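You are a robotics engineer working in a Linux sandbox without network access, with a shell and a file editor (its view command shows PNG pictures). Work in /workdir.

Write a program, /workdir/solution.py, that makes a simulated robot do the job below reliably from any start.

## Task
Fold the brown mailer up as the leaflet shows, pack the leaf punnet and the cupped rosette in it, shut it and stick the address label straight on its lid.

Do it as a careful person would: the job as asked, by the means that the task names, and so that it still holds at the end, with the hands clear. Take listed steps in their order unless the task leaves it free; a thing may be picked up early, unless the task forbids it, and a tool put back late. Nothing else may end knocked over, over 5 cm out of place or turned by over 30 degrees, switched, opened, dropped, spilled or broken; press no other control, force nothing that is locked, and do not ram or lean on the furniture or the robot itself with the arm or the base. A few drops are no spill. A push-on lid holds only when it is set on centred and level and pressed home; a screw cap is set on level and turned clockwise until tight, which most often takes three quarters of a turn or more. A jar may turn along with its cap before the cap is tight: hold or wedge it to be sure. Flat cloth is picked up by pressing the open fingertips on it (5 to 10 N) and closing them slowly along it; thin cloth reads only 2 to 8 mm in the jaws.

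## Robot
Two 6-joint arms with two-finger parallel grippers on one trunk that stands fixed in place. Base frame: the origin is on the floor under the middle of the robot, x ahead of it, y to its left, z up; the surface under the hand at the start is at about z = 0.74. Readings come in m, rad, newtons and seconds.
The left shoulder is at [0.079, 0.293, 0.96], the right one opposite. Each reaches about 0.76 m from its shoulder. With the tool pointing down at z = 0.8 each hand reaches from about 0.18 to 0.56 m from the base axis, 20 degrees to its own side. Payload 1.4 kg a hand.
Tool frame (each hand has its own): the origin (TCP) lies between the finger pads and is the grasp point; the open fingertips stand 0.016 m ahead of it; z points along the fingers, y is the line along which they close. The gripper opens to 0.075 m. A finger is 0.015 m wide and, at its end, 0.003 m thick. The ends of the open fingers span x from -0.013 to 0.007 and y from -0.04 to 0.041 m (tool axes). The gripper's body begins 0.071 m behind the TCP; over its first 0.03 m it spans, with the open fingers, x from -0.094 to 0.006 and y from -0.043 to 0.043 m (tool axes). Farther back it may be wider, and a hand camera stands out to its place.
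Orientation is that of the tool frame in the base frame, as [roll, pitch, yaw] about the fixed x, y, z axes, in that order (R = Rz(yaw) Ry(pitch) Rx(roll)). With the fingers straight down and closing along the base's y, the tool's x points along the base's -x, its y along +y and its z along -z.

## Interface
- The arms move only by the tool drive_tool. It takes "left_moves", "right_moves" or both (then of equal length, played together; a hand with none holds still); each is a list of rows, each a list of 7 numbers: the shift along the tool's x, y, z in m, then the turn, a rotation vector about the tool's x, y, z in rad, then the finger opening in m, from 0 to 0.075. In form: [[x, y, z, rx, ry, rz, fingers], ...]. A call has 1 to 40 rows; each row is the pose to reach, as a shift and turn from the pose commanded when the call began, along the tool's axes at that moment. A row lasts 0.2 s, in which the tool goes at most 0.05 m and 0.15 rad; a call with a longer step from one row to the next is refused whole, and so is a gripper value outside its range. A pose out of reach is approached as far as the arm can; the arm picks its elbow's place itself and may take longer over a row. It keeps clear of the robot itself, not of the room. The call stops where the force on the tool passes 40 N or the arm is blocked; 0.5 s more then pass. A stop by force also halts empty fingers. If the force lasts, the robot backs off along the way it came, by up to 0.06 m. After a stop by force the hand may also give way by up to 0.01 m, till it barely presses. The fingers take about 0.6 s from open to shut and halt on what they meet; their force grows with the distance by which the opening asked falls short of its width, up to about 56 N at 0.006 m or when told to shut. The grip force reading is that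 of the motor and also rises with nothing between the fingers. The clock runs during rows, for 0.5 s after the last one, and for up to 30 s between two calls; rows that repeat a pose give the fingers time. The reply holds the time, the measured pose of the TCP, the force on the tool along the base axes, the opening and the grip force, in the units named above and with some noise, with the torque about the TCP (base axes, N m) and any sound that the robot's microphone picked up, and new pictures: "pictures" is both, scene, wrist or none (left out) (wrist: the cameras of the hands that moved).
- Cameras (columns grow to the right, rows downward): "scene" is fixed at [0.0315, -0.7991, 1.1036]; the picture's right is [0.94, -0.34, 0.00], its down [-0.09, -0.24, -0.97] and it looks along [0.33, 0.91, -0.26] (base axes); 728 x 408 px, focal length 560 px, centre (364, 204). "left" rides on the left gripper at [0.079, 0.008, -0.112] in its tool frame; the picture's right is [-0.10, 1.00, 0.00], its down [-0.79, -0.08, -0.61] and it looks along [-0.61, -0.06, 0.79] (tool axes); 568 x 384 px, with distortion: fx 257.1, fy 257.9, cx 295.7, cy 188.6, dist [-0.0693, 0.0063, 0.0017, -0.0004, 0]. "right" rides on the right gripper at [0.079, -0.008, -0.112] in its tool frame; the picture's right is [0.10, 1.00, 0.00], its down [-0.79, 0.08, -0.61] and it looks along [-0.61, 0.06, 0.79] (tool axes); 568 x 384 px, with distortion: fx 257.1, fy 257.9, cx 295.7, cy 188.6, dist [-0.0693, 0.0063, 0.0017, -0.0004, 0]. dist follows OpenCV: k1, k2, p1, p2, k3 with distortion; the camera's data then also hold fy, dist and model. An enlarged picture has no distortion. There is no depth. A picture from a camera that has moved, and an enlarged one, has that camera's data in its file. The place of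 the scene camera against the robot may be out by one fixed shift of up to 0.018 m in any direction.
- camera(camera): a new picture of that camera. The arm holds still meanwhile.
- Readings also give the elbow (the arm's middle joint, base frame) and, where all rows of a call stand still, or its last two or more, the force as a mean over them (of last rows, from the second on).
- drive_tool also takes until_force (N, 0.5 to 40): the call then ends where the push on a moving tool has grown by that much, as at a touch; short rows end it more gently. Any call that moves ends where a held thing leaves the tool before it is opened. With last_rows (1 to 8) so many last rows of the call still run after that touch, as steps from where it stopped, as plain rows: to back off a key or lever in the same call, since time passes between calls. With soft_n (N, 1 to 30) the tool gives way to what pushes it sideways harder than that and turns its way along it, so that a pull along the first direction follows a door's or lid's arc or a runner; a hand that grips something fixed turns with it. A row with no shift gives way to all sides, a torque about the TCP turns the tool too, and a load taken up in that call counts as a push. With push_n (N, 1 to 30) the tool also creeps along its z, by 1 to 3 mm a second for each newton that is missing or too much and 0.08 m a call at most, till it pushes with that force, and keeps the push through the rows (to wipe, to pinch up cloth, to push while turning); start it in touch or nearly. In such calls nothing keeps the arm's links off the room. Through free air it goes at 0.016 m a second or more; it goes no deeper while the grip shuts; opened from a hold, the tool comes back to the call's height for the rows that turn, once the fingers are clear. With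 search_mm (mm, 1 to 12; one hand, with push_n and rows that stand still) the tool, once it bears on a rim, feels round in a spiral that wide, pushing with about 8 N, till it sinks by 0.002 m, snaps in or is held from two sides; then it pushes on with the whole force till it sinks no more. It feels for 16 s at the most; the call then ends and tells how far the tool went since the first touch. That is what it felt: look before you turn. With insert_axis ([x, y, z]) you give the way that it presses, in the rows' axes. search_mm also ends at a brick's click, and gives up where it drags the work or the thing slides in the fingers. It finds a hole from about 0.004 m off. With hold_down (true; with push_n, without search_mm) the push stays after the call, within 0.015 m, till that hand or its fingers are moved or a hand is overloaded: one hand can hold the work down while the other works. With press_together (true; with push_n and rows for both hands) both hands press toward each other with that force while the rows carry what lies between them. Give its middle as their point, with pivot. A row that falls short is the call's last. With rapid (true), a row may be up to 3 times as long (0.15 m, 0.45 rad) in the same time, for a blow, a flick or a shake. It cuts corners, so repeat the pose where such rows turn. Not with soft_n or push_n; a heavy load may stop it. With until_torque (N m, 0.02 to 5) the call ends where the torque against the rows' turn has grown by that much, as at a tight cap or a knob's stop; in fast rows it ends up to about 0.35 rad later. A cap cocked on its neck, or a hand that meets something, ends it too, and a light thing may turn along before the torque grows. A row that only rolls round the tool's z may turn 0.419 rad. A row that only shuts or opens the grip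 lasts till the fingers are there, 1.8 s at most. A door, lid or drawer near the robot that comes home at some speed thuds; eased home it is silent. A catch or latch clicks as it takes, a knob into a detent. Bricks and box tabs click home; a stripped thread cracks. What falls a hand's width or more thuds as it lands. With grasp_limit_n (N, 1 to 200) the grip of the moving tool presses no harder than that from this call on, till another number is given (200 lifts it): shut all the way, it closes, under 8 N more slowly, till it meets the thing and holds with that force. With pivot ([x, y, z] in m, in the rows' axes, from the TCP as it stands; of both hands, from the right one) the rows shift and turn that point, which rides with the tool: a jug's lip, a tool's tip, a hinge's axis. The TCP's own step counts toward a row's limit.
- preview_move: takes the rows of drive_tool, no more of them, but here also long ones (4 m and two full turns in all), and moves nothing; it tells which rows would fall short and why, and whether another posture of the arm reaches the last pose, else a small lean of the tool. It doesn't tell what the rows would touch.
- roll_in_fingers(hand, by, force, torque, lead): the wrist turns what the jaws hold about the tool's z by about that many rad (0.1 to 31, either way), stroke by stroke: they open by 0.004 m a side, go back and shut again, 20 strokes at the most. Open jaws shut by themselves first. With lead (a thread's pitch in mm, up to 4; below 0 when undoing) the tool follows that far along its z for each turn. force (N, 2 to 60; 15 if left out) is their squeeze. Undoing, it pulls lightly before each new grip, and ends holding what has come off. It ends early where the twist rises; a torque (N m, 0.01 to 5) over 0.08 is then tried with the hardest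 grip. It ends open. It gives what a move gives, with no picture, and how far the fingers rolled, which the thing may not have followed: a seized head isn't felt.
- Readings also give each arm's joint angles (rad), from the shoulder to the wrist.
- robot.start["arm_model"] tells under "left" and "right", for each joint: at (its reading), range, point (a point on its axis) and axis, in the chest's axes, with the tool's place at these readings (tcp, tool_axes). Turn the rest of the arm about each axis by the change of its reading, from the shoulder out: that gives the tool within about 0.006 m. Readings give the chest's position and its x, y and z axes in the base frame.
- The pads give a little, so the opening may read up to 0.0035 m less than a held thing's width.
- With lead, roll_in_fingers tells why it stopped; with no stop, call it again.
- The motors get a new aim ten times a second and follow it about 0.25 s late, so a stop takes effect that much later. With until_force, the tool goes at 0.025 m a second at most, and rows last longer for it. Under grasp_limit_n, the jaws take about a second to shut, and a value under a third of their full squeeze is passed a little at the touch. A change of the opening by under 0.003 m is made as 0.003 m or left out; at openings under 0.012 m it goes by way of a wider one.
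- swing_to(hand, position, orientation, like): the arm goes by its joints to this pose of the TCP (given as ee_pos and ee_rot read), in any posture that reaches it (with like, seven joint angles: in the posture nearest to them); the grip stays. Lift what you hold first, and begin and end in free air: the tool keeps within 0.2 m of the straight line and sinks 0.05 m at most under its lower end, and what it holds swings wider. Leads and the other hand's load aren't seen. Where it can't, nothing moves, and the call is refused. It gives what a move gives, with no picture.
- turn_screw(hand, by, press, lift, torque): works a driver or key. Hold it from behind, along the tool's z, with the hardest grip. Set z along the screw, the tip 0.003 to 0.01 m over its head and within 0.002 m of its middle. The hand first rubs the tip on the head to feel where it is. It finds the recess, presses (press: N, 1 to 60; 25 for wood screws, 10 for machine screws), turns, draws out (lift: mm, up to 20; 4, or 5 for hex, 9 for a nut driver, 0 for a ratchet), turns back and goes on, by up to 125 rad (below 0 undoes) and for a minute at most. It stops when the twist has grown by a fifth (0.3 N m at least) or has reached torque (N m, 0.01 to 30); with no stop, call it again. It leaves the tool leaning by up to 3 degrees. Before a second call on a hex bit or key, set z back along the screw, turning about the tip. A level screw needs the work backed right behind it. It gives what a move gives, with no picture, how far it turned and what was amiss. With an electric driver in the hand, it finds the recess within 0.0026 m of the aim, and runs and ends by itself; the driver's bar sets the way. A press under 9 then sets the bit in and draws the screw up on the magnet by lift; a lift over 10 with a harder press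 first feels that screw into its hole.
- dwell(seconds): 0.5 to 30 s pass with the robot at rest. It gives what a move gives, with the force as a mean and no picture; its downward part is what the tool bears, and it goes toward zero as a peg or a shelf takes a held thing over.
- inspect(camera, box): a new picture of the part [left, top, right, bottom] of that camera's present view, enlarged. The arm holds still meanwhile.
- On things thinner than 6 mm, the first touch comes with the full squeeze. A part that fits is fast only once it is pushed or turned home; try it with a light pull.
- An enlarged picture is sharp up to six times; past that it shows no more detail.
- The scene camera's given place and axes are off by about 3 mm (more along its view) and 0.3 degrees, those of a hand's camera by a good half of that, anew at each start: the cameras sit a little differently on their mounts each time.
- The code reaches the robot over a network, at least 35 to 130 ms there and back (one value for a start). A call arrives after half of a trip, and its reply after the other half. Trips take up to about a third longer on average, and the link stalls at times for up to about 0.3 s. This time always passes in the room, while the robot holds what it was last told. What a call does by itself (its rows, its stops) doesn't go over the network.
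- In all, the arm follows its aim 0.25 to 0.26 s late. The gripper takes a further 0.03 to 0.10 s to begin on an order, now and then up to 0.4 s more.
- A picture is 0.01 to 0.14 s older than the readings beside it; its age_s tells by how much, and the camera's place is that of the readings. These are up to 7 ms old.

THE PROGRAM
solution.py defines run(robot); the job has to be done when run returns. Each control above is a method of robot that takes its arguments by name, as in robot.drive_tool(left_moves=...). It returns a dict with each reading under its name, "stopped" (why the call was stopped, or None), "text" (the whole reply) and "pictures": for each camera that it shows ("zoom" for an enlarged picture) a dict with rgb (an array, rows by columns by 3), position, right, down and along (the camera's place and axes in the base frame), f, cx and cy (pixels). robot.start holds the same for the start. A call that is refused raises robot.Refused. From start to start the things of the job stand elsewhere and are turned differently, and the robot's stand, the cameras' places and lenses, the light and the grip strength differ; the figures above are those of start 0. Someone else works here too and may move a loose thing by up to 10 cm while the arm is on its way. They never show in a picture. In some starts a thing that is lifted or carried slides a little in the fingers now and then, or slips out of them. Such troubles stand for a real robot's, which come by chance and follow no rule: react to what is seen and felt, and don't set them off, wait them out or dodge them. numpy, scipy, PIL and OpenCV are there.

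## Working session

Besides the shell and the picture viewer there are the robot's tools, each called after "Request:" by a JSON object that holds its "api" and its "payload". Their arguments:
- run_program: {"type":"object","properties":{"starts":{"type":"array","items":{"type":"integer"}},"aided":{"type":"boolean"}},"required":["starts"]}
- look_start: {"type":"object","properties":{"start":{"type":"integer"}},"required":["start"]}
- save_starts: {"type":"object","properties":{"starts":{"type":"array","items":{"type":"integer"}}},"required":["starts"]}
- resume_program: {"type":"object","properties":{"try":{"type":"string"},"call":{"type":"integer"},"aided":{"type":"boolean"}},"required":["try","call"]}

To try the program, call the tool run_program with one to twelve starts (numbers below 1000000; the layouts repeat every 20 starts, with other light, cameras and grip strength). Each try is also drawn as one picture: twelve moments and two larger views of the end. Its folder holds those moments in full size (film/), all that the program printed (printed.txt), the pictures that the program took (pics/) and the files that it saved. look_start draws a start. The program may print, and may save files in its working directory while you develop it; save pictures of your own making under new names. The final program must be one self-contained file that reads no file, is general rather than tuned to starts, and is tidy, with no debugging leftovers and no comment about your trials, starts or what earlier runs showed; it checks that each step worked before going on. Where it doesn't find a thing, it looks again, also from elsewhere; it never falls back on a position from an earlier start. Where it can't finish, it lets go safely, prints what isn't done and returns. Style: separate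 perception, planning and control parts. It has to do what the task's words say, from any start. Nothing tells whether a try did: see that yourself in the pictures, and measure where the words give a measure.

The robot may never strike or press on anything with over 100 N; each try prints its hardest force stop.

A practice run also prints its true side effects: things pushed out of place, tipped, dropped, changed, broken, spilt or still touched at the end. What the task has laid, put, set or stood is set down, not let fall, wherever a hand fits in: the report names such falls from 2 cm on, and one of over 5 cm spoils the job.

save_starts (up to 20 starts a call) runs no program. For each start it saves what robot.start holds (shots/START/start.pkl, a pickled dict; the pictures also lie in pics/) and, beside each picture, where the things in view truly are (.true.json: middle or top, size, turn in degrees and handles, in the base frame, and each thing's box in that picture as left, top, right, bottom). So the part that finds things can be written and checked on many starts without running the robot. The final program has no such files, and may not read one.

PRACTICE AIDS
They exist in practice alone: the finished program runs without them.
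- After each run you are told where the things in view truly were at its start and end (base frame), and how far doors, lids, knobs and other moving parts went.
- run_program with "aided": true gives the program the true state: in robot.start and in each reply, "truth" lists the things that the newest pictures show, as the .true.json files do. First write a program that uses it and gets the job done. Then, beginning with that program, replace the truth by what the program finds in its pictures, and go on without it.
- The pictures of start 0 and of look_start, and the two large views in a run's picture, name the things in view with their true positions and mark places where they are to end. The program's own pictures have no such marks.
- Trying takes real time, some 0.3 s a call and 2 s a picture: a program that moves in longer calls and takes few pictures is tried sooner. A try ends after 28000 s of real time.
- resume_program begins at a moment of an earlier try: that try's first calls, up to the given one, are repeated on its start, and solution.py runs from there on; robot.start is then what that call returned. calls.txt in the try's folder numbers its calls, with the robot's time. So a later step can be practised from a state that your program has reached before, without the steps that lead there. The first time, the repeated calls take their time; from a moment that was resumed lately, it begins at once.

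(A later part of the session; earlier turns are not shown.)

```bash
cd /workdir; cat src/a_geom.py src/b_body.py src/b_box.py src/c_cam.py
```

```text
import copy
from functools import partial

import cv2
import numpy as np
from scipy.optimize import least_squares
from scipy.spatial.transform import Rotation

# ======================================================================
# Geometry and arm kinematics
# ======================================================================

X, Y, Z = np.eye(3)
MM = 0.001
DEG = np.pi / 180
HANDS = ("left", "right")


class Trouble(Exception):
    """A step cannot be done, or did not work."""


def unit(v):
    v = np.asarray(v, float)
    return v / np.linalg.norm(v)


def rot_about(k, angle):
    """Rotations about the k-th axis; like most functions here, for one angle or for an array of them."""
    i, j = (k + 1) % 3, (k + 2) % 3
    R = np.zeros(np.shape(angle) + (3, 3))
    R[..., k, k] = 1
    R[..., i, i] = R[..., j, j] = np.cos(angle)
    R[..., j, i] = np.sin(angle)
    R[..., i, j] = -R[..., j, i]
    return R


rot_x, rot_y, rot_z = (partial(rot_about, k) for k in range(3))


def from_rotvec(v):
    return cv2.Rodrigues(np.array(v, float))[0]


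def to_rotvec(R):
    return Rotation.from_matrix(R).as_rotvec()


def pose(R, p):
    T = np.zeros(np.broadcast_shapes(np.shape(R)[:-2], np.shape(p)[:-1]) + (4, 4))
    T[..., :3, :3], T[..., :3, 3], T[..., 3, 3] = R, p, 1
    return T


def shift(p):
    return pose(np.eye(3), p)


def twist(x):
    """The pose made of the shift x[:3] and the rotation vector x[3:6]."""
    return pose(from_rotvec(x[3:6]), x[:3])


def untwist(T):
    return np.r_[T[:3, 3], to_rotvec(T[:3, :3])]


def inv(T):
    return pose(T[:3, :3].T, -T[:3, :3].T @ T[:3, 3])


def apply(T, points):
    points = np.asarray(points, float)
    offset = T[..., None, :3, 3] if points.ndim > 1 else T[..., :3, 3]
    return points @ T[..., :3, :3].swapaxes(-1, -2) + offset


def axes(z, x_hint):
    """The orientation with the given z axis whose x axis is nearest to the hint."""
    z = unit(z)
    x = unit(x_hint - z * np.dot(x_hint, z))
    return np.column_stack([x, np.cross(z, x), z])


def heading(a):
    return np.array([np.cos(a), np.sin(a), 0.0])


def yaw_of(T):
    return np.arctan2(T[1, 0], T[0, 0])


def wrap(a):
    return (a + np.pi) % (2 * np.pi) - np.pi


DOWN = np.diag([-1.0, 1.0, -1.0])
SHOULDER = {"left": np.array([0.06, 0.3, 0.96]), "right": np.array([0.06, -0.3, 0.96])}
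SHOULDER_OFFSET, UPPER_ARM, WRIST_LINK = 0.02, 0.264, 0.074
FOREARM, FOREARM_BEND = np.hypot(0.245, 0.06), np.arctan2(0.06, 0.245)
WRIST_TO_TCP = np.array([0.044, 0.0, 0.1663])
JOINT_LOW = np.array([-2.58, -1.535, FOREARM_BEND + 0.2, -1.535, 0.035, -2.059])
JOINT_HIGH = np.array([2.58, 2.059, 3.054, 1.535, 3.106, 2.059])
TIP = np.array([-0.001, 0.0, 0.016])


def chain(hand, q):
    """Points on the six joint axes, the axes, and the pose of the TCP."""
    q1, q2, q3, q4, q5, q6 = np.moveaxis(q, -1, 0)
    turret = rot_z(q1)
    shoulder = SHOULDER[hand] + turret[..., 0] * SHOULDER_OFFSET
    elbow = shoulder + (turret @ rot_y(q2))[..., 2] * UPPER_ARM
    wrist = elbow + (turret @ rot_y(q2 + q3 - FOREARM_BEND))[..., 2] * FOREARM
    pitched = turret @ rot_y(q2 + q3 + q4 - np.pi)
    centre = wrist - pitched[..., 2] * WRIST_LINK
    yawed = pitched @ rot_x(np.pi / 2 - q5)
    R = yawed @ rot_z(-q6) @ DOWN
    points = np.stack([np.broadcast_to(SHOULDER[hand], centre.shape), shoulder, elbow, wrist, centre, centre], -2)
    directions = np.stack([turret[..., 2], *[turret[..., 1]] * 3, -pitched[..., 0], -yawed[..., 2]], -2)
    return points, directions, pose(R, centre + R @ WRIST_TO_TCP)


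def forward(hand, q):
    return chain(hand, q)[2]


def jacobian(hand, q, point=TIP):
    points, directions, T = chain(hand, q)
    return np.vstack([np.cross(directions, apply(T, point) - points).T, directions.T])


def inverse(hand, T):
    """Joint angles for a pose of the TCP. Where the arm is too short, it is stretched toward the pose."""
    R = T[..., :3, :3]
    x, y, z = np.moveaxis(T[..., :3, 3] - R @ WRIST_TO_TCP - SHOULDER[hand], -1, 0)
    turret = np.arctan2(y, x)
    local = rot_z(-turret) @ R
    yaw = -np.arcsin(np.clip(local[..., 1, 2], -1, 1))
    pitch = np.arctan2(-local[..., 0, 2], -local[..., 2, 2])
    out, up = np.hypot(x, y) - SHOULDER_OFFSET + WRIST_LINK * np.sin(pitch), z + WRIST_LINK * np.cos(pitch)
    bend = np.arccos(np.clip((out * out + up * up - UPPER_ARM ** 2 - FOREARM ** 2) / (2 * UPPER_ARM * FOREARM), -1, 1))
    q2 = np.arctan2(out, up) - np.arctan2(FOREARM * np.sin(bend), UPPER_ARM + FOREARM * np.cos(bend))
    q3 = bend + FOREARM_BEND
    rest = rot_x(yaw) @ rot_y(-pitch) @ local @ DOWN
    roll = -np.arctan2(rest[..., 1, 0], rest[..., 0, 0])
    return np.stack([turret, q2, q3, pitch + np.pi - q2 - q3, yaw + np.pi / 2, roll], -1)


def joint_margin(q):
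    return np.minimum(q - JOINT_LOW, JOINT_HIGH - q).min(-1)


def gravity_torque(hand, q):
    """A rough figure for the torque that the arm's own weight puts on each joint."""
    p, directions, T = chain(hand, q)
    masses = ((1.5, (p[1] + p[2]) / 2, 2), (1.0, (p[2] + p[3]) / 2, 3), (0.8, p[4], 4),
              (0.75, p[4] + 0.07 * T[:3, 2], 6))
    torque = np.zeros(6)
    for mass, centre, count in masses:
        arm = centre - p[:count]
        torque[:count] += 9.81 * mass * (directions[:count, 1] * arm[:, 0] - directions[:count, 0] * arm[:, 1])
    return torque


def read_pose(reply, hand):
    return pose(Rotation.from_euler("xyz", reply[hand + "_ee_rot"]).as_matrix(), reply[hand + "_ee_pos"])


def tip_pose(R, p, point=TIP):
    """The pose of the TCP that puts a point of the tool at p."""
    return pose(R, np.asarray(p, float) - R @ point)


def blend(A, B, t, point=TIP):
    """A pose between A and B, such that the given point of the tool goes straight."""
    R = A[:3, :3] @ from_rotvec(t * to_rotvec(A[:3, :3].T @ B[:3, :3]))
    return tip_pose(R, (1 - t) * apply(A, point) + t * apply(B, point), point)



# ======================================================================
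# The robot's shape, as balls
# ======================================================================

def ball_row(a, b, count):
    """Evenly spaced balls (x, y, z, radius) from a to b, given in mm."""
    return np.linspace(a, b, count) * MM


FINGER_BALLS = np.vstack([
    ball_row((-1, 1.5, 12, 4.5), (-3, 5, -17, 7.5), 5), ball_row((-5, 7, -28, 9.5), (-8, 12, -58, 13), 3),
    ball_row((-10, 2, 4, 4.5), (-33, 5, -21, 6), 5), ball_row((-19, 5, -18, 8), (-30, 11, -56, 13), 3),
    ball_row((-40, 6, -32, 8), (-58, 9, -50, 10), 3), ball_row((-52, 12, -60, 12), (-88, 11, -61, 10), 3)])
PALM_BALLS = np.vstack([
    *(ball_row((-82, y, -80, 14), (-6, y, -80, 14), 5) for y in (-30, 0, 30)),
    ball_row((-44, 0, -105, 33), (-44, 0, -166, 35), 3), ball_row((-82, 0, -98, 16), (-82, 0, -98, 16), 1)])
CAMERA_BALLS = {hand: np.vstack([ball_row((0, 0, -118, 9), (62, 6 * side, -120, 8), 5),
                                 ball_row((82, 8 * side, -120, 17), (82, 8 * side, -120, 17), 1)])
                for hand, side in (("left", 1), ("right", -1))}
WRIST_BALLS = np.vstack([ball_row((72, 0, 0, 40), (62, 0, 35, 40), 2), ball_row((0, 0, 74, 46), (30, 0, 60, 40), 2)])
FOREARM_BALLS = ball_row((-60, 0, 0, 42), (-60, 0, 245, 38), 6)
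UPPER_ARM_BALLS = ball_row((0, 0, 0, 50), (0, 0, 264, 50), 5)


def hand_balls(hand, opening):
    """The gripper in its tool frame."""
    finger = FINGER_BALLS + [0, opening / 2, 0, 0]
    return np.vstack([finger, finger * [1, -1, 1, 1], PALM_BALLS, CAMERA_BALLS[hand]])


def moved_balls(T, balls):
    centres = apply(T, balls[:, :3])
    return np.concatenate([centres, np.broadcast_to(balls[:, 3:], centres.shape[:-1] + (1,))], -1)


def arm_balls(hand, q, opening):
    """Gripper, wrist, forearm and upper arm in the base frame."""
    points, directions, T = chain(hand, q)
    back, side = -directions[..., 4, :], directions[..., 3, :]
    wrist = pose(np.stack([back, side, np.cross(back, side)], -1), points[..., 4, :])
    forearm = pose(rot_z(q[..., 0]) @ rot_y(q[..., 1] + q[..., 2]), points[..., 2, :])
    upper_arm = pose(rot_z(q[..., 0]) @ rot_y(q[..., 1]), points[..., 1, :])
    return np.concatenate([moved_balls(T, hand_balls(hand, opening)), moved_balls(wrist, WRIST_BALLS),
                           moved_balls(forearm, FOREARM_BALLS), moved_balls(upper_arm, UPPER_ARM_BALLS)], -2)


def gap_between(a, b):
    """The least distance between the balls `a` (or each of several such sets) and the balls `b`."""
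    squares = (a[..., :3] ** 2).sum(-1, keepdims=True) + (b[:, :3] ** 2).sum(1) - 2 * a[..., :3] @ b[:, :3].T
    return (np.sqrt(np.maximum(squares, 0)) - a[..., 3:] - b[:, 3]).min((-1, -2))


class Slab:
    """A convex outline in the plane z = 0 of some frame, with a thickness."""

    def __init__(self, outline, thickness):
        corners = cv2.convexHull(np.array(outline, np.float32)[:, :2].copy())[:, 0].astype(float)
        sides = np.roll(corners, -1, 0) - corners
        normals = sides[:, ::-1] * [1, -1] / np.linalg.norm(sides, axis=1, keepdims=True)
        self.corners, self.thickness = corners, thickness
        self.planes = np.vstack([(0, 0, 1, 0), np.c_[normals, np.zeros(len(sides)), -(normals * corners).sum(1)]])


def cuboid(length, width, height):
    return Slab(np.array([(1, 1), (-1, 1), (-1, -1), (1, -1)]) * [length / 2, width / 2], height)


class Blocks:
    """Obstacles by name, each a pose and a slab."""

    def __init__(self, slabs):
        self.names = list(slabs)
        self.planes = [(slab.planes @ inv(T)).astype(np.float32) for T, slab in slabs.values()]
        self.half = [np.float32(slab.thickness / 2) for _, slab in slabs.values()]

    def distances(self, balls):
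        """The distance of each ball (columns) from each obstacle (rows)."""
        centres, radii = np.c_[balls[:, :3], np.ones(len(balls))].T.astype(np.float32), balls[:, 3].astype(np.float32)
        rows = []
        for planes, half in zip(self.planes, self.half):
            heights = planes @ centres
            beside, above = heights[1:].max(0), np.abs(heights[0]) - half
            outside = np.sqrt(np.maximum(beside, 0) ** 2 + np.maximum(above, 0) ** 2)
            rows.append(outside + np.minimum(np.maximum(beside, above), 0) - radii)
        return np.array(rows)

    def gaps(self, balls):
        """The least distance of each obstacle from a set of balls, or from each of several sets."""
        return self.distances(balls.reshape(-1, 4)).reshape(-1, *balls.shape[:-1]).min(-1)


PLINTH = (shift([0.0, 0.0, 0.82]), cuboid(0.344, 1.1, 0.09))
TABLE_TOP, CARD = 0.74, 0.003



# ======================================================================
# The mailer: panels on creases. Its frame has u to the right, v toward the lid and w up.
# ======================================================================

BACKING = 0.03


class Panel:
    """A panel of the blank: its outline when flat, and the crease on which it folds up (given in mm)."""

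    def __init__(self, parent, crease, outward, outline):
        self.parent = parent
        self.outward = np.array([*outward, 0.0])
        self.axis = np.cross(self.outward, Z)
        self.crease = self.outward * crease * MM
        self.outline = np.c_[np.array(outline) * MM, np.zeros(len(outline))]
        self.slab, self.thick_slab = Slab(self.outline, CARD), Slab(self.outline, CARD + BACKING)

    def fold(self, angle):
        R = from_rotvec(self.axis * angle)
        return pose(R, self.crease - R @ self.crease)


def mirrored(half):
    return [*half, *((-u, v) for u, v in half[::-1])]


PANELS = {
    "base": Panel(None, 0, (0, 1), mirrored([(83.3, -49), (83.3, 49)])),
    "front": Panel("base", 49, (0, -1), mirrored([(80, -49), (80, -112.9), (11.5, -112.9), (8, -104)])),
    "back": Panel("base", 49, (0, 1), mirrored([(80, 49), (80, 112.9), (72.3, 112.9), (72.3, 111.6)])),
    "lid": Panel("back", 111.6, (0, 1), mirrored([(72.2, 111.6), (72.2, 206.4)])),
    "tuck": Panel("lid", 206.4, (0, 1), mirrored([(67.6, 206.4), (67.6, 245), (66.2, 251), (61.4, 258.6),
                                                  (54, 263.7), (48, 265)]))}
SIDE = {"left": -1, "right": 1}
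for side_name, side_sign in SIDE.items():
    for part, holder, place, corners in (
            ("outer", "base", 83.3, [(83.3, -50.6), (147.6, -50.6), (147.6, 50.6), (83.3, 50.6)]),
            ("top", side_name + " outer", 146.3, [(146.3, -46.5), (153.1, -46.5), (153.1, 46.5), (146.3, 46.5)]),
            ("inner", side_name + " top", 153.1, [(153.1, -46.5), (214.6, -43.7), (214.6, 43.7), (153.1, 46.5)]),
            ("front ear", "front", 80, [(80, -53.3), (80, -110.2), (100.3, -109.3), (125.1, -94.6), (125.1, -56.9),
                                        (121.3, -53.3)]),
            ("back ear", "back", 80, [(80, 53.3), (121.3, 53.3), (125.1, 56.9), (125.1, 94.6), (100.3, 109.3),
                                      (80, 110.2)]),
            ("wing", "lid", 72.2, [(72.2, 116.4), (81, 117.1), (90.6, 120.7), (106, 131.8), (126.3, 155.8),
                                   (126.3, 182.1), (72.2, 201.4)])):
        PANELS[f"{side_name} {part}"] = Panel(holder, place, (side_sign, 0), [(side_sign * u, v) for u, v in corners])


def family(name):
    """A panel and all that hang on it."""
    return [name, *(member for child, panel in PANELS.items() if panel.parent == name for member in family(child))]


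class Mailer:
    """Where the mailer is, and how far each crease is folded."""

    def __init__(self, T, angles=None):
        self.pose = T
        self.angles = {name: 0.0 for name in PANELS} | (angles or {})

    def folded(self, angles):
        return Mailer(self.pose, self.angles | angles)

    def toward(self, other, t):
        angles = {name: a + t * (other.angles[name] - a) for name, a in self.angles.items()}
        return Mailer(blend(self.pose, other.pose, t, np.zeros(3)), angles)

    def poses(self):
        """For each panel, what takes its points from the flat blank to the base frame."""
        poses = {None: self.pose}
        for name, panel in PANELS.items():
            poses[name] = poses[panel.parent] @ panel.fold(self.angles[name])
        return poses

    def boxes(self):
        poses = self.poses()
        return {name: (poses[name], panel.slab) for name, panel in PANELS.items()}

# ======================================================================
# Perception: cameras
# ======================================================================

class Picture:
    """A picture with its lens and the pose of its camera in the base frame."""

    def __init__(self, data):
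        self.rgb = np.asarray(data["rgb"])
        self.height, self.width = self.rgb.shape[:2]
        self.focal = np.array([data["f"], data.get("fy", data["f"])], float)
        self.centre = np.array([data["cx"], data["cy"]], float) - PIXEL_ORIGIN
        self.dist = None if data.get("dist") is None else np.asarray(data["dist"], float)
        U, _, V = np.linalg.svd(np.array([data["right"], data["down"], data["along"]], float).T)
        self.pose = pose(U @ V, data["position"])
        self.hand = None
        self.free = np.ones((self.height, self.width), np.float32)

    def pixels(self, points):
        """Where points given in the camera's frame appear."""
        depth = np.maximum(points[..., 2], 1e-3)
        x, y = points[..., 0] / depth, points[..., 1] / depth
        if self.dist is not None:
            k1, k2, p1, p2, k3 = self.dist
            r2 = np.minimum(x * x + y * y, 4.0)
            gain = 1 + r2 * (k1 + r2 * (k2 + r2 * k3))
            x, y = (x * gain + 2 * p1 * x * y + p2 * (r2 + 2 * x * x),
                    y * gain + p1 * (r2 + 2 * y * y) + 2 * p2 * x * y)
        return self.centre + self.focal * np.stack([x, y], -1)

    def project(self, points):
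        return self.pixels(apply(inv(self.pose), points))

    def rays(self, pixels):
        """Directions of sight in the base frame."""
        seen = (np.asarray(pixels, float) - self.centre) / self.focal
        x, y = seen[..., 0], seen[..., 1]
        if self.dist is not None:
            k1, k2, p1, p2, k3 = self.dist
            for _ in range(8):
                r2 = x * x + y * y
                gain = 1 + r2 * (k1 + r2 * (k2 + r2 * k3))
                x, y = ((seen[..., 0] - 2 * p1 * x * y - p2 * (r2 + 2 * x * x)) / gain,
                        (seen[..., 1] - p1 * (r2 + 2 * y * y) - 2 * p2 * x * y) / gain)
        return np.stack([x, y, np.ones_like(x)], -1) @ self.pose[:3, :3].T

    def on_level(self, pixels, z):
        rays = self.rays(pixels)
        return self.pose[:3, 3] + rays * ((z - self.pose[2, 3]) / rays[..., 2:3])

    def sees(self, points):
        """Which points, given in the camera's frame, fall on a free part of the picture."""
        ahead = (points[..., 2] > 0.02) & (np.hypot(points[..., 0], points[..., 1]) < 1.7 * points[..., 2])
        return ahead & (sample(self.free, self.pixels(points), 0.0) > 0.99)

    def brightness(self, blur):
        return np.log(cv2.GaussianBlur(self.rgb.astype(np.float32).sum(2), (0, 0), blur) + 30)

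    def level_view(self, image, z, corner, size, cell):
        """An image of this camera redrawn on a level plane (rows along x), and where it is valid."""
        i, j = np.meshgrid(np.arange(size[0]), np.arange(size[1]), indexing="ij")
        points = apply(inv(self.pose), np.stack([corner[0] + i * cell, corner[1] + j * cell, np.full(i.shape, z)], -1))
        return sample(image, self.pixels(points)), self.sees(points)


PIXEL_ORIGIN = 0.0


def sample(image, pixels, outside=None):
    """Values of an image at fractional pixels."""
    shape = pixels.shape[:-1]
    flat = np.clip(pixels.reshape(-1, 2), -1e4, 1e4).astype(np.float32)
    count = len(flat)
    if count == 0:
        return np.zeros(shape + image.shape[2:], image.dtype)
    flat = np.resize(flat, (-(-count // 512), 512, 2))
    border = cv2.BORDER_REPLICATE if outside is None else cv2.BORDER_CONSTANT
    values = cv2.remap(image, flat, None, cv2.INTER_LINEAR, borderMode=border, borderValue=outside or 0)
    return values.reshape((-1,) + image.shape[2:])[:count].reshape(shape + image.shape[2:])
```

```bash
cd /workdir; cat src/d_flat.py src/e_plan.py src/e_stroke.py
```

```text
# ======================================================================
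# Perception: the flat blank, and the calibration of the arms against it
# ======================================================================

BLANK_HALF = MM * np.array([
    (0, 265), (48, 265), (54, 263.7), (61.4, 258.6), (66.2, 251), (67.6, 245), (67.6, 208), (72.7, 208),
    (72.7, 201.4), (126.3, 182.1), (126.3, 155.8), (117.6, 144.1), (106, 131.8), (98.7, 125.7), (90.6, 120.7),
    (81, 117.1), (72.5, 116.4), (72.3, 112.9), (79.8, 112.9), (80.5, 110.2), (100.3, 109.3), (125.1, 94.6),
    (125.1, 56.9), (121.3, 53.3), (125, 50.6), (147.6, 50.6), (147.6, 46.5), (214.6, 43.7), (214.6, 10),
    (217, 5), (217, 0), (217, -5), (214.6, -10), (214.6, -43.7), (147.6, -46.5), (147.6, -50.6), (125, -50.6),
    (121.3, -53.3), (125.1, -56.9), (125.1, -94.6), (100.3, -109.3), (80.5, -110.2), (79.8, -112.9),
    (11.5, -112.9), (8, -104), (0, -101)])
SLOT = MM * np.array([(74, 11.3), (74, -11.3), (79.3, -11.3), (79.3, 11.3), (74, 11.3)])


def outline_samples(step=0.003):
    """Points along the upper edges of the flat blank, and their outward normals."""
    points, normals = [], []
    for line in (BLANK_HALF, SLOT):
        for a, b in zip(line[:-1], line[1:]):
            length = np.linalg.norm(b - a)
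            if length > 0.007:
                along = (b - a) / length
                for s in np.linspace(0.002, length - 0.002, max(2, int(length / step))):
                    for side in (1, -1):
                        points.append(np.r_[(a + s * along) * [side, 1], CARD / 2])
                        normals.append([-side * along[1], along[0], 0])
    return np.array(points), np.array(normals)


OUTLINE, OUTLINE_NORMALS = outline_samples()


def search_blank(picture, table, count=4):
    """Likely poses of the flat blank, best first, by matching its outline all over the table."""
    cell, corner, size = 0.004, (-0.1, -0.6), (240, 300)
    view, valid = picture.level_view(picture.brightness(1.0), table + CARD, corner, size, cell)
    valid = cv2.erode(valid.astype(np.uint8), np.ones((3, 3), np.uint8))
    slope = np.stack([cv2.Sobel(view, cv2.CV_32F, 0, 1), cv2.Sobel(view, cv2.CV_32F, 1, 0)], -1) / 4
    slope *= (valid / np.maximum(np.linalg.norm(slope, axis=2), 0.15))[..., None]
    slope = cv2.GaussianBlur(slope, (0, 0), 1.3)
    reach, found = 72, []
    for yaw in np.arange(0, 360, 3) * DEG:
        R = rot_z(yaw)
        cells = np.round(OUTLINE @ R.T / cell).astype(int) + reach
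        template = np.zeros((2 * reach + 1, 2 * reach + 1, 2), np.float32)
        np.add.at(template, (cells[:, 0], cells[:, 1]), -(OUTLINE_NORMALS @ R.T)[:, :2])
        score = cv2.matchTemplate(slope, template, cv2.TM_CCORR)
        i, j = np.unravel_index(score.argmax(), score.shape)
        found.append((score[i, j], yaw, [corner[0] + (i + reach) * cell, corner[1] + (j + reach) * cell]))
    best = []
    for _, yaw, xy in sorted(found, key=lambda f: -f[0]):
        if all(abs(wrap(yaw - other)) > 5 * DEG for other, _ in best):
            best.append((yaw, xy))
    return [pose(rot_z(yaw), [*xy, table + CARD / 2]) for yaw, xy in best[:count]]


class OutlineFit:
    """The pose of the flat blank in a camera's frame, fitted to the edges of its picture."""

    def __init__(self, picture, start, reaches):
        image = picture.brightness(0.7)
        self.pose = start
        for reach in reaches:
            points = apply(self.pose, OUTLINE)
            at = picture.pixels(points)
            along = picture.pixels(apply(self.pose, OUTLINE + np.cross(OUTLINE_NORMALS, Z) * MM)) - at
            across = np.c_[-along[:, 1], along[:, 0]] / (np.linalg.norm(along, axis=1, keepdims=True) + 1e-9)
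            outward = picture.pixels(apply(self.pose, OUTLINE + OUTLINE_NORMALS * MM)) - at
            across *= np.sign((outward * across).sum(1, keepdims=True))
            offset, fall = steepest_fall(image, at, across, reach)
            visible = picture.sees(points)
            usable = visible & (fall > 0.04)
            slopes = np.stack([((picture.pixels(apply(twist(1e-4 * e), points)) - at) * across).sum(1) / 1e-4
                               for e in np.eye(6)], 1)
            step = np.zeros(6)
            for _ in range(5):
                weight = usable / (1 + ((offset - slopes @ step) / (0.2 * reach + 0.1)) ** 2)
                self.information = slopes.T @ (slopes * weight[:, None]) + np.diag([1e4] * 3 + [1e2] * 3)
                step = np.linalg.solve(self.information, slopes.T @ (weight * offset))
            self.pose = twist(step) @ self.pose
        self.matched = int((usable & (np.abs(offset - slopes @ step) < 1)).sum())
        self.share = self.matched / max(int(visible.sum()), 1)
        self.good = self.matched > 70 and self.share > 0.62


def steepest_fall(image, at, across, reach):
    """Offset and size of the steepest fall in brightness along short lines through the given pixels."""
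    steps = np.arange(-reach - 1, reach + 1.01, 0.5)
    profile = sample(image, at[:, None] + steps[None, :, None] * across[:, None])
    fall = profile[:, :-4] - profile[:, 4:]
    k, rows = np.clip(fall.argmax(1), 1, fall.shape[1] - 2), np.arange(len(at))
    a, b, c = fall[rows, k - 1], fall[rows, k], fall[rows, k + 1]
    return steps[k + 2] + 0.5 * np.clip(0.5 * (a - c) / np.minimum(a - 2 * b + c, -1e-6), -1, 1), b


def fit_blank(picture, guess, doubt):
    """Fit the blank near a guessed pose, when the camera's aim may be out by the angle `doubt`."""
    start = inv(picture.pose) @ guess
    if doubt > 0:
        image, best = picture.brightness(2.5), -np.inf
        points = apply(start, OUTLINE[::3])
        beside = apply(start, (OUTLINE + OUTLINE_NORMALS * MM)[::3])
        span = np.arange(-doubt, doubt + 1e-6, 0.8 * DEG)
        for roll in span[::2]:
            turns = [from_rotvec([a, b, roll]) for a in span for b in span]
            turned = points @ np.transpose(turns, (0, 2, 1))
            at = picture.pixels(turned)
            out = picture.pixels(beside @ np.transpose(turns, (0, 2, 1))) - at
            out *= 4 / (np.linalg.norm(out, axis=-1, keepdims=True) + 1e-9)
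            fall = np.clip(sample(image, at - out) - sample(image, at + out), -0.1, 0.2)
            score = (fall * picture.sees(turned)).sum(1)
            if score.max() > best:
                best, turn = score.max(), turns[score.argmax()]
        start = pose(turn, np.zeros(3)) @ start
    return OutlineFit(picture, start, (12, 10, 8, 6, 5, 4, 3, 3, 2, 2))


class Calibration:
    """How a hand truly lies, given its motors' readings."""

    PRIOR = np.r_[np.zeros(6), np.array([0.15, 0.11, 0.05, 0.09, 0.1, 0.06]) * DEG, 0.07 * DEG, 0.04 * DEG,
                  0.7 * DEG, np.zeros(6)]
    SPREAD = np.r_[np.full(6, 3 * DEG), np.full(6, 0.06 * DEG), 0.05 * DEG, 0.05 * DEG, 0.3 * DEG,
                   np.full(3, 1.2 * MM), np.full(3, 0.15 * DEG)]

    def __init__(self, hand, values=None):
        self.hand = hand
        self.values = self.PRIOR.copy() if values is None else values
        self.mount_error = twist(self.values[15:21])

    @property
    def sag(self):
        return np.r_[self.values[12], self.values[12:15], self.values[14], self.values[14]]

    def error(self, q, sense, weight=None):
        """True minus read joint angles: offsets, play against the last motion, and sag."""
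        weight = gravity_torque(self.hand, q) if weight is None else weight
        return self.values[:6] - self.values[6:12] * sense + self.sag * weight

    def tool(self, q, sense, weight=None):
        return forward(self.hand, q + self.error(q, sense, weight))


def calibrate(sightings, blank, table):
    """Fit both arms' calibrations and the pose of the flat blank to (picture, outline fit) pairs."""
    size = len(Calibration.PRIOR)
    floor = np.diag([0.3 * MM] * 3 + [0.06 * DEG] * 3) ** 2
    whiten = [np.linalg.inv(np.linalg.cholesky(np.linalg.inv(fit.information) + floor)) for _, fit in sightings]
    weights = [gravity_torque(p.hand, p.joints) for p, _ in sightings]

    def unpack(x):
        arms = {h: Calibration(h, Calibration.PRIOR + Calibration.SPREAD * x[k * size:(k + 1) * size])
                for k, h in enumerate(HANDS)}
        moved = pose(rot_z(0.1 * x[-1]) @ blank[:3, :3], [*(blank[:2, 3] + 0.05 * x[-4:-2]), table + CARD / 2 + 2 * MM * x[-2]])
        return arms, moved

    def residuals(x):
        arms, moved = unpack(x)
        out = [x]
        for (p, fit), W, weight in zip(sightings, whiten, weights):
            camera = arms[p.hand].tool(p.joints, p.sense, weight) @ arms[p.hand].mount_error @ p.mount
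            r = W @ untwist(inv(camera) @ moved @ inv(fit.pose))
            out.append(r / (1 + r @ r / 40) ** 0.25)
        return np.concatenate(out)

    return unpack(least_squares(residuals, np.zeros(2 * size + 4), max_nfev=15).x)



# ======================================================================
# Planning: free ways for the arms
# ======================================================================

class Room:
    """What one arm has to keep clear of."""

    def __init__(self, hand, boxes, other_arm, opening):
        self.hand, self.other_arm, self.opening = hand, other_arm, opening
        self.blocks = Blocks(boxes)

    def gaps(self, q):
        balls = arm_balls(self.hand, q, self.opening)
        return np.append(self.blocks.gaps(balls), gap_between(balls, self.other_arm) - 0.01)

    def way(self, start, goal, room=0.015):
        """Joint angles from start to goal with free straight stretches between them."""
        near = [(q, np.minimum(self.gaps(q) - 0.002, room)) for q in (start, goal)]

        def free(q):
            need = np.minimum(*(least + 0.06 * np.abs(q - end).max() for end, least in near))
            return (self.gaps(q) >= np.minimum(need, room)).all()

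        def joined(a, b):
            count = int(np.abs(b - a).max() / 0.035) + 1
            return all(free(a + (b - a) * k / count) for k in sorted(range(1, count + 1), key=lambda k: -(k & -k)))

        if joined(start, goal):
            return [goal]
        random = np.random.default_rng(0)
        trees = [[(start, None)], [(goal, None)]]
        for attempt in range(4000):
            grown, other = trees[attempt % 2], trees[1 - attempt % 2]
            aim = start + (goal - start) * random.uniform() + random.normal(size=6) * (0.25 + attempt / 3000)
            aim = np.clip(aim, JOINT_LOW + 0.1, JOINT_HIGH - 0.1)
            parent = min(grown, key=lambda node: np.linalg.norm(node[0] - aim))
            q = parent[0] + (aim - parent[0]) * min(1, 0.4 / np.linalg.norm(aim - parent[0]))
            if joined(parent[0], q):
                grown.append((q, parent))
                meeting = min(other, key=lambda node: np.linalg.norm(node[0] - q))
                if joined(q, meeting[0]):
                    halves = [lineage(grown[-1]), lineage(meeting)][::1 - 2 * (attempt % 2)]
                    return straightened(halves[0][::-1] + halves[1], joined)
        raise Trouble(f"the {self.hand} arm finds no free way")


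def lineage(node):
    return [] if node is None else [node[0]] + lineage(node[1])


def straightened(way, joined):
    """The way without its start and without the corners that can be cut."""
    kept, at = [], 0
    while at < len(way) - 1:
        at = next(k for k in range(len(way) - 1, at, -1) if k == at + 1 or joined(way[at], way[k]))
        kept.append(way[at])
    return kept


# ======================================================================
# Planning: strokes of a hand on the mailer
# ======================================================================

def orientation_grid(leans=90, rolls=24, widest=66 * DEG):
    """Evenly spread orientations of a tool that points more or less down."""
    k = np.arange(leans)
    by, toward = np.arccos(1 - (1 - np.cos(widest)) * k / (leans - 1)), k * np.pi * (3 - np.sqrt(5))
    leaned = rot_z(toward) @ rot_y(by) @ rot_z(-toward)
    return (leaned[:, None] @ rot_z(np.arange(rolls) * 2 * np.pi / rolls) @ DOWN).reshape(-1, 3, 3)


ANY_WAY = orientation_grid()
TABLE = (shift([0.5, 0.0, TABLE_TOP - 0.1]), cuboid(2.0, 2.0, 0.2))


def shortage(have, want, scale):
    return (np.maximum(want - have, 0) / scale) ** 2


class Key:
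    """A moment of a stroke: a point of the tool lies at a point of a panel and pushes.

    Lengths are in mm and forces in N, along the axes of the flat blank; `ways` are the tool's allowed orientations
    in the level frame of the mailer.
    """

    def __init__(self, mailer, panel, point, push=(0, 0, 0), opening=0, ways=ANY_WAY, tool=(0, 0, 0), rows=1,
                 stop=False):
        self.mailer, self.panel, self.rows, self.stop = mailer, panel, rows, stop
        self.point, self.push = np.array(point) * MM, np.array(push, float)
        self.opening, self.tool = opening * MM, TIP + np.array(tool) * MM
        self.ways = rot_z(yaw_of(mailer.pose)) @ np.reshape(ways, (-1, 3, 3))

    def place(self):
        return apply(self.mailer.poses()[self.panel], self.point)

    def force(self):
        return self.mailer.poses()[self.panel][:3, :3] @ self.push

    def poses(self):
        return tip_pose(self.ways, self.place(), self.tool)

    def slabs(self):
        """The panels as obstacles. Those being touched are thickened on their far side, so nothing goes through."""
        slabs = self.mailer.boxes()
        if self.opening == 0 and abs(self.point[2]) > CARD / 3:
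            for name in family(self.panel):
                if name == self.panel or abs(self.mailer.angles[name]) < 20 * DEG and self.panel != "base":
                    slabs[name] = slabs[name][0] @ shift(-np.sign(self.point[2]) * BACKING / 2 * Z), PANELS[name].thick_slab
        return slabs

    def toward(self, other, t):
        """The moment a fraction t of the way to the other key."""
        between = copy.copy(other)
        between.mailer = self.mailer.toward(other.mailer, t)
        point = self.point if self.panel == other.panel else apply(inv(self.mailer.poses()[other.panel]), self.place())
        push = self.force() @ self.mailer.poses()[other.panel][:3, :3]
        between.point, between.push = point + t * (other.point - point), push + t * (other.push - push)
        between.opening = self.opening + t * (other.opening - self.opening)
        between.tool = self.tool + t * (other.tool - self.tool)
        between.stop = other.stop and t == 1
        return between


class Judge:
    """Rates poses of one hand: 0 is comfortable and clear of everything, a few is tight, 100 or more will not do."""

    def __init__(self, arm, things, other_arm):
        self.arm, self.other_arm = arm, other_arm
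        self.things = Blocks({"plinth": PLINTH} | things)

    def parts(self, poses, opening, slabs):
        """The costs of each pose by cause; `slabs` are the panels, which only the fingertips may come near."""
        q = inverse(self.arm.hand, poses)
        margin = joint_margin(q - self.arm.calibration.values[:6])
        costs = {"joints": shortage(margin, 0.3, 0.12) + 100 * (margin < 0.06),
                 "stretch": shortage(q[:, 2] - FOREARM_BEND, 1.1, 0.25)}
        live = np.flatnonzero(margin >= 0.06)
        if len(live) == 0:
            return costs
        balls = arm_balls(self.arm.hand, q[live], opening)
        tips = apply(poses[live], TIP + np.outer([-0.5, 0.5], Y) * opening)
        from_tips = np.linalg.norm(balls[:, :, None, :3] - tips[:, None], axis=3).min(2)
        padded = balls + np.clip(0.16 * from_tips - 5 * MM, -5 * MM, 8 * MM)[..., None] * [0, 0, 0, 1]
        panels = Blocks({"table": TABLE} | slabs)
        found = dict(zip(panels.names, shortage(panels.gaps(padded[:, :-5]), 0, 3 * MM)))
        gaps = self.things.gaps(balls[:, :-5])
        found |= zip(self.things.names, shortage(gaps, 15 * MM, 6 * MM) + 100 * (gaps < 2 * MM))
        gap = gap_between(balls, self.other_arm)
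        found["other arm"] = shortage(gap, 35 * MM, 10 * MM) + 100 * (gap < 10 * MM)
        for name, cost in found.items():
            costs[name] = np.zeros(len(poses))
            costs[name][live] = cost
        return costs

    def cost(self, poses, opening, slabs):
        return sum(self.parts(poses, opening, slabs).values()) + 0.5 * (1 + poses[:, 2, 2])


class Stroke:
    """The rows of a stroke through its keys, with the tool turned the best way at each."""

    def __init__(self, judge, keys, step=0.008):
        self.hand = judge.arm.hand
        chosen, self.cost = self._best_ways(judge, keys)
        self.rows = [(chosen[0], keys[0])]
        for A, B, a, b in zip(chosen, chosen[1:], keys, keys[1:]):
            way = 2 * np.linalg.norm(a.toward(b, 0.5).place() - a.place())
            turn = np.abs(inverse(self.hand, A) - inverse(self.hand, B)).max()
            count = max(b.rows, int(max(way / step, turn / 0.09) + 0.5))
            for t in np.arange(1, count + 1) / count:
                key = a.toward(b, t)
                self.rows.append((tip_pose(blend(A, B, t)[:3, :3], key.place(), key.tool), key))

    def _best_ways(self, judge, keys, kept=250):
        layers, total, before = [], None, None
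        for key in keys:
            poses = key.poses()
            cost = judge.cost(poses, key.opening, key.slabs())
            best = np.argsort(cost)[:kept]
            q, cost, parents = inverse(self.hand, poses[best]), cost[best], None
            if total is not None:
                moves = total + 2 * ((q[:, None] - before) ** 2).sum(2)
                parents, cost = moves.argmin(1), cost + moves.min(1)
            layers.append((poses[best], parents))
            total, before = cost, q
        at, chosen = total.argmin(), []
        for poses, parents in layers[::-1]:
            chosen.insert(0, poses[at])
            at = None if parents is None else parents[at]
        return chosen, total.min()

    def samples(self, count=10):
        return [self.rows[int(k)] for k in np.linspace(0, len(self.rows) - 1, count)]

    def swept(self):
        """The balls of the arm all along the stroke."""
        return np.vstack([arm_balls(self.hand, inverse(self.hand, T), key.opening) for T, key in self.samples()])

    def slabs(self):
        """The panels all along the stroke."""
        seen = {}
        for _, key in self.samples():
            for name, (T, slab) in key.mailer.boxes().items():
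                seen[name, T.round(3).tobytes()] = T, slab
        return seen
```

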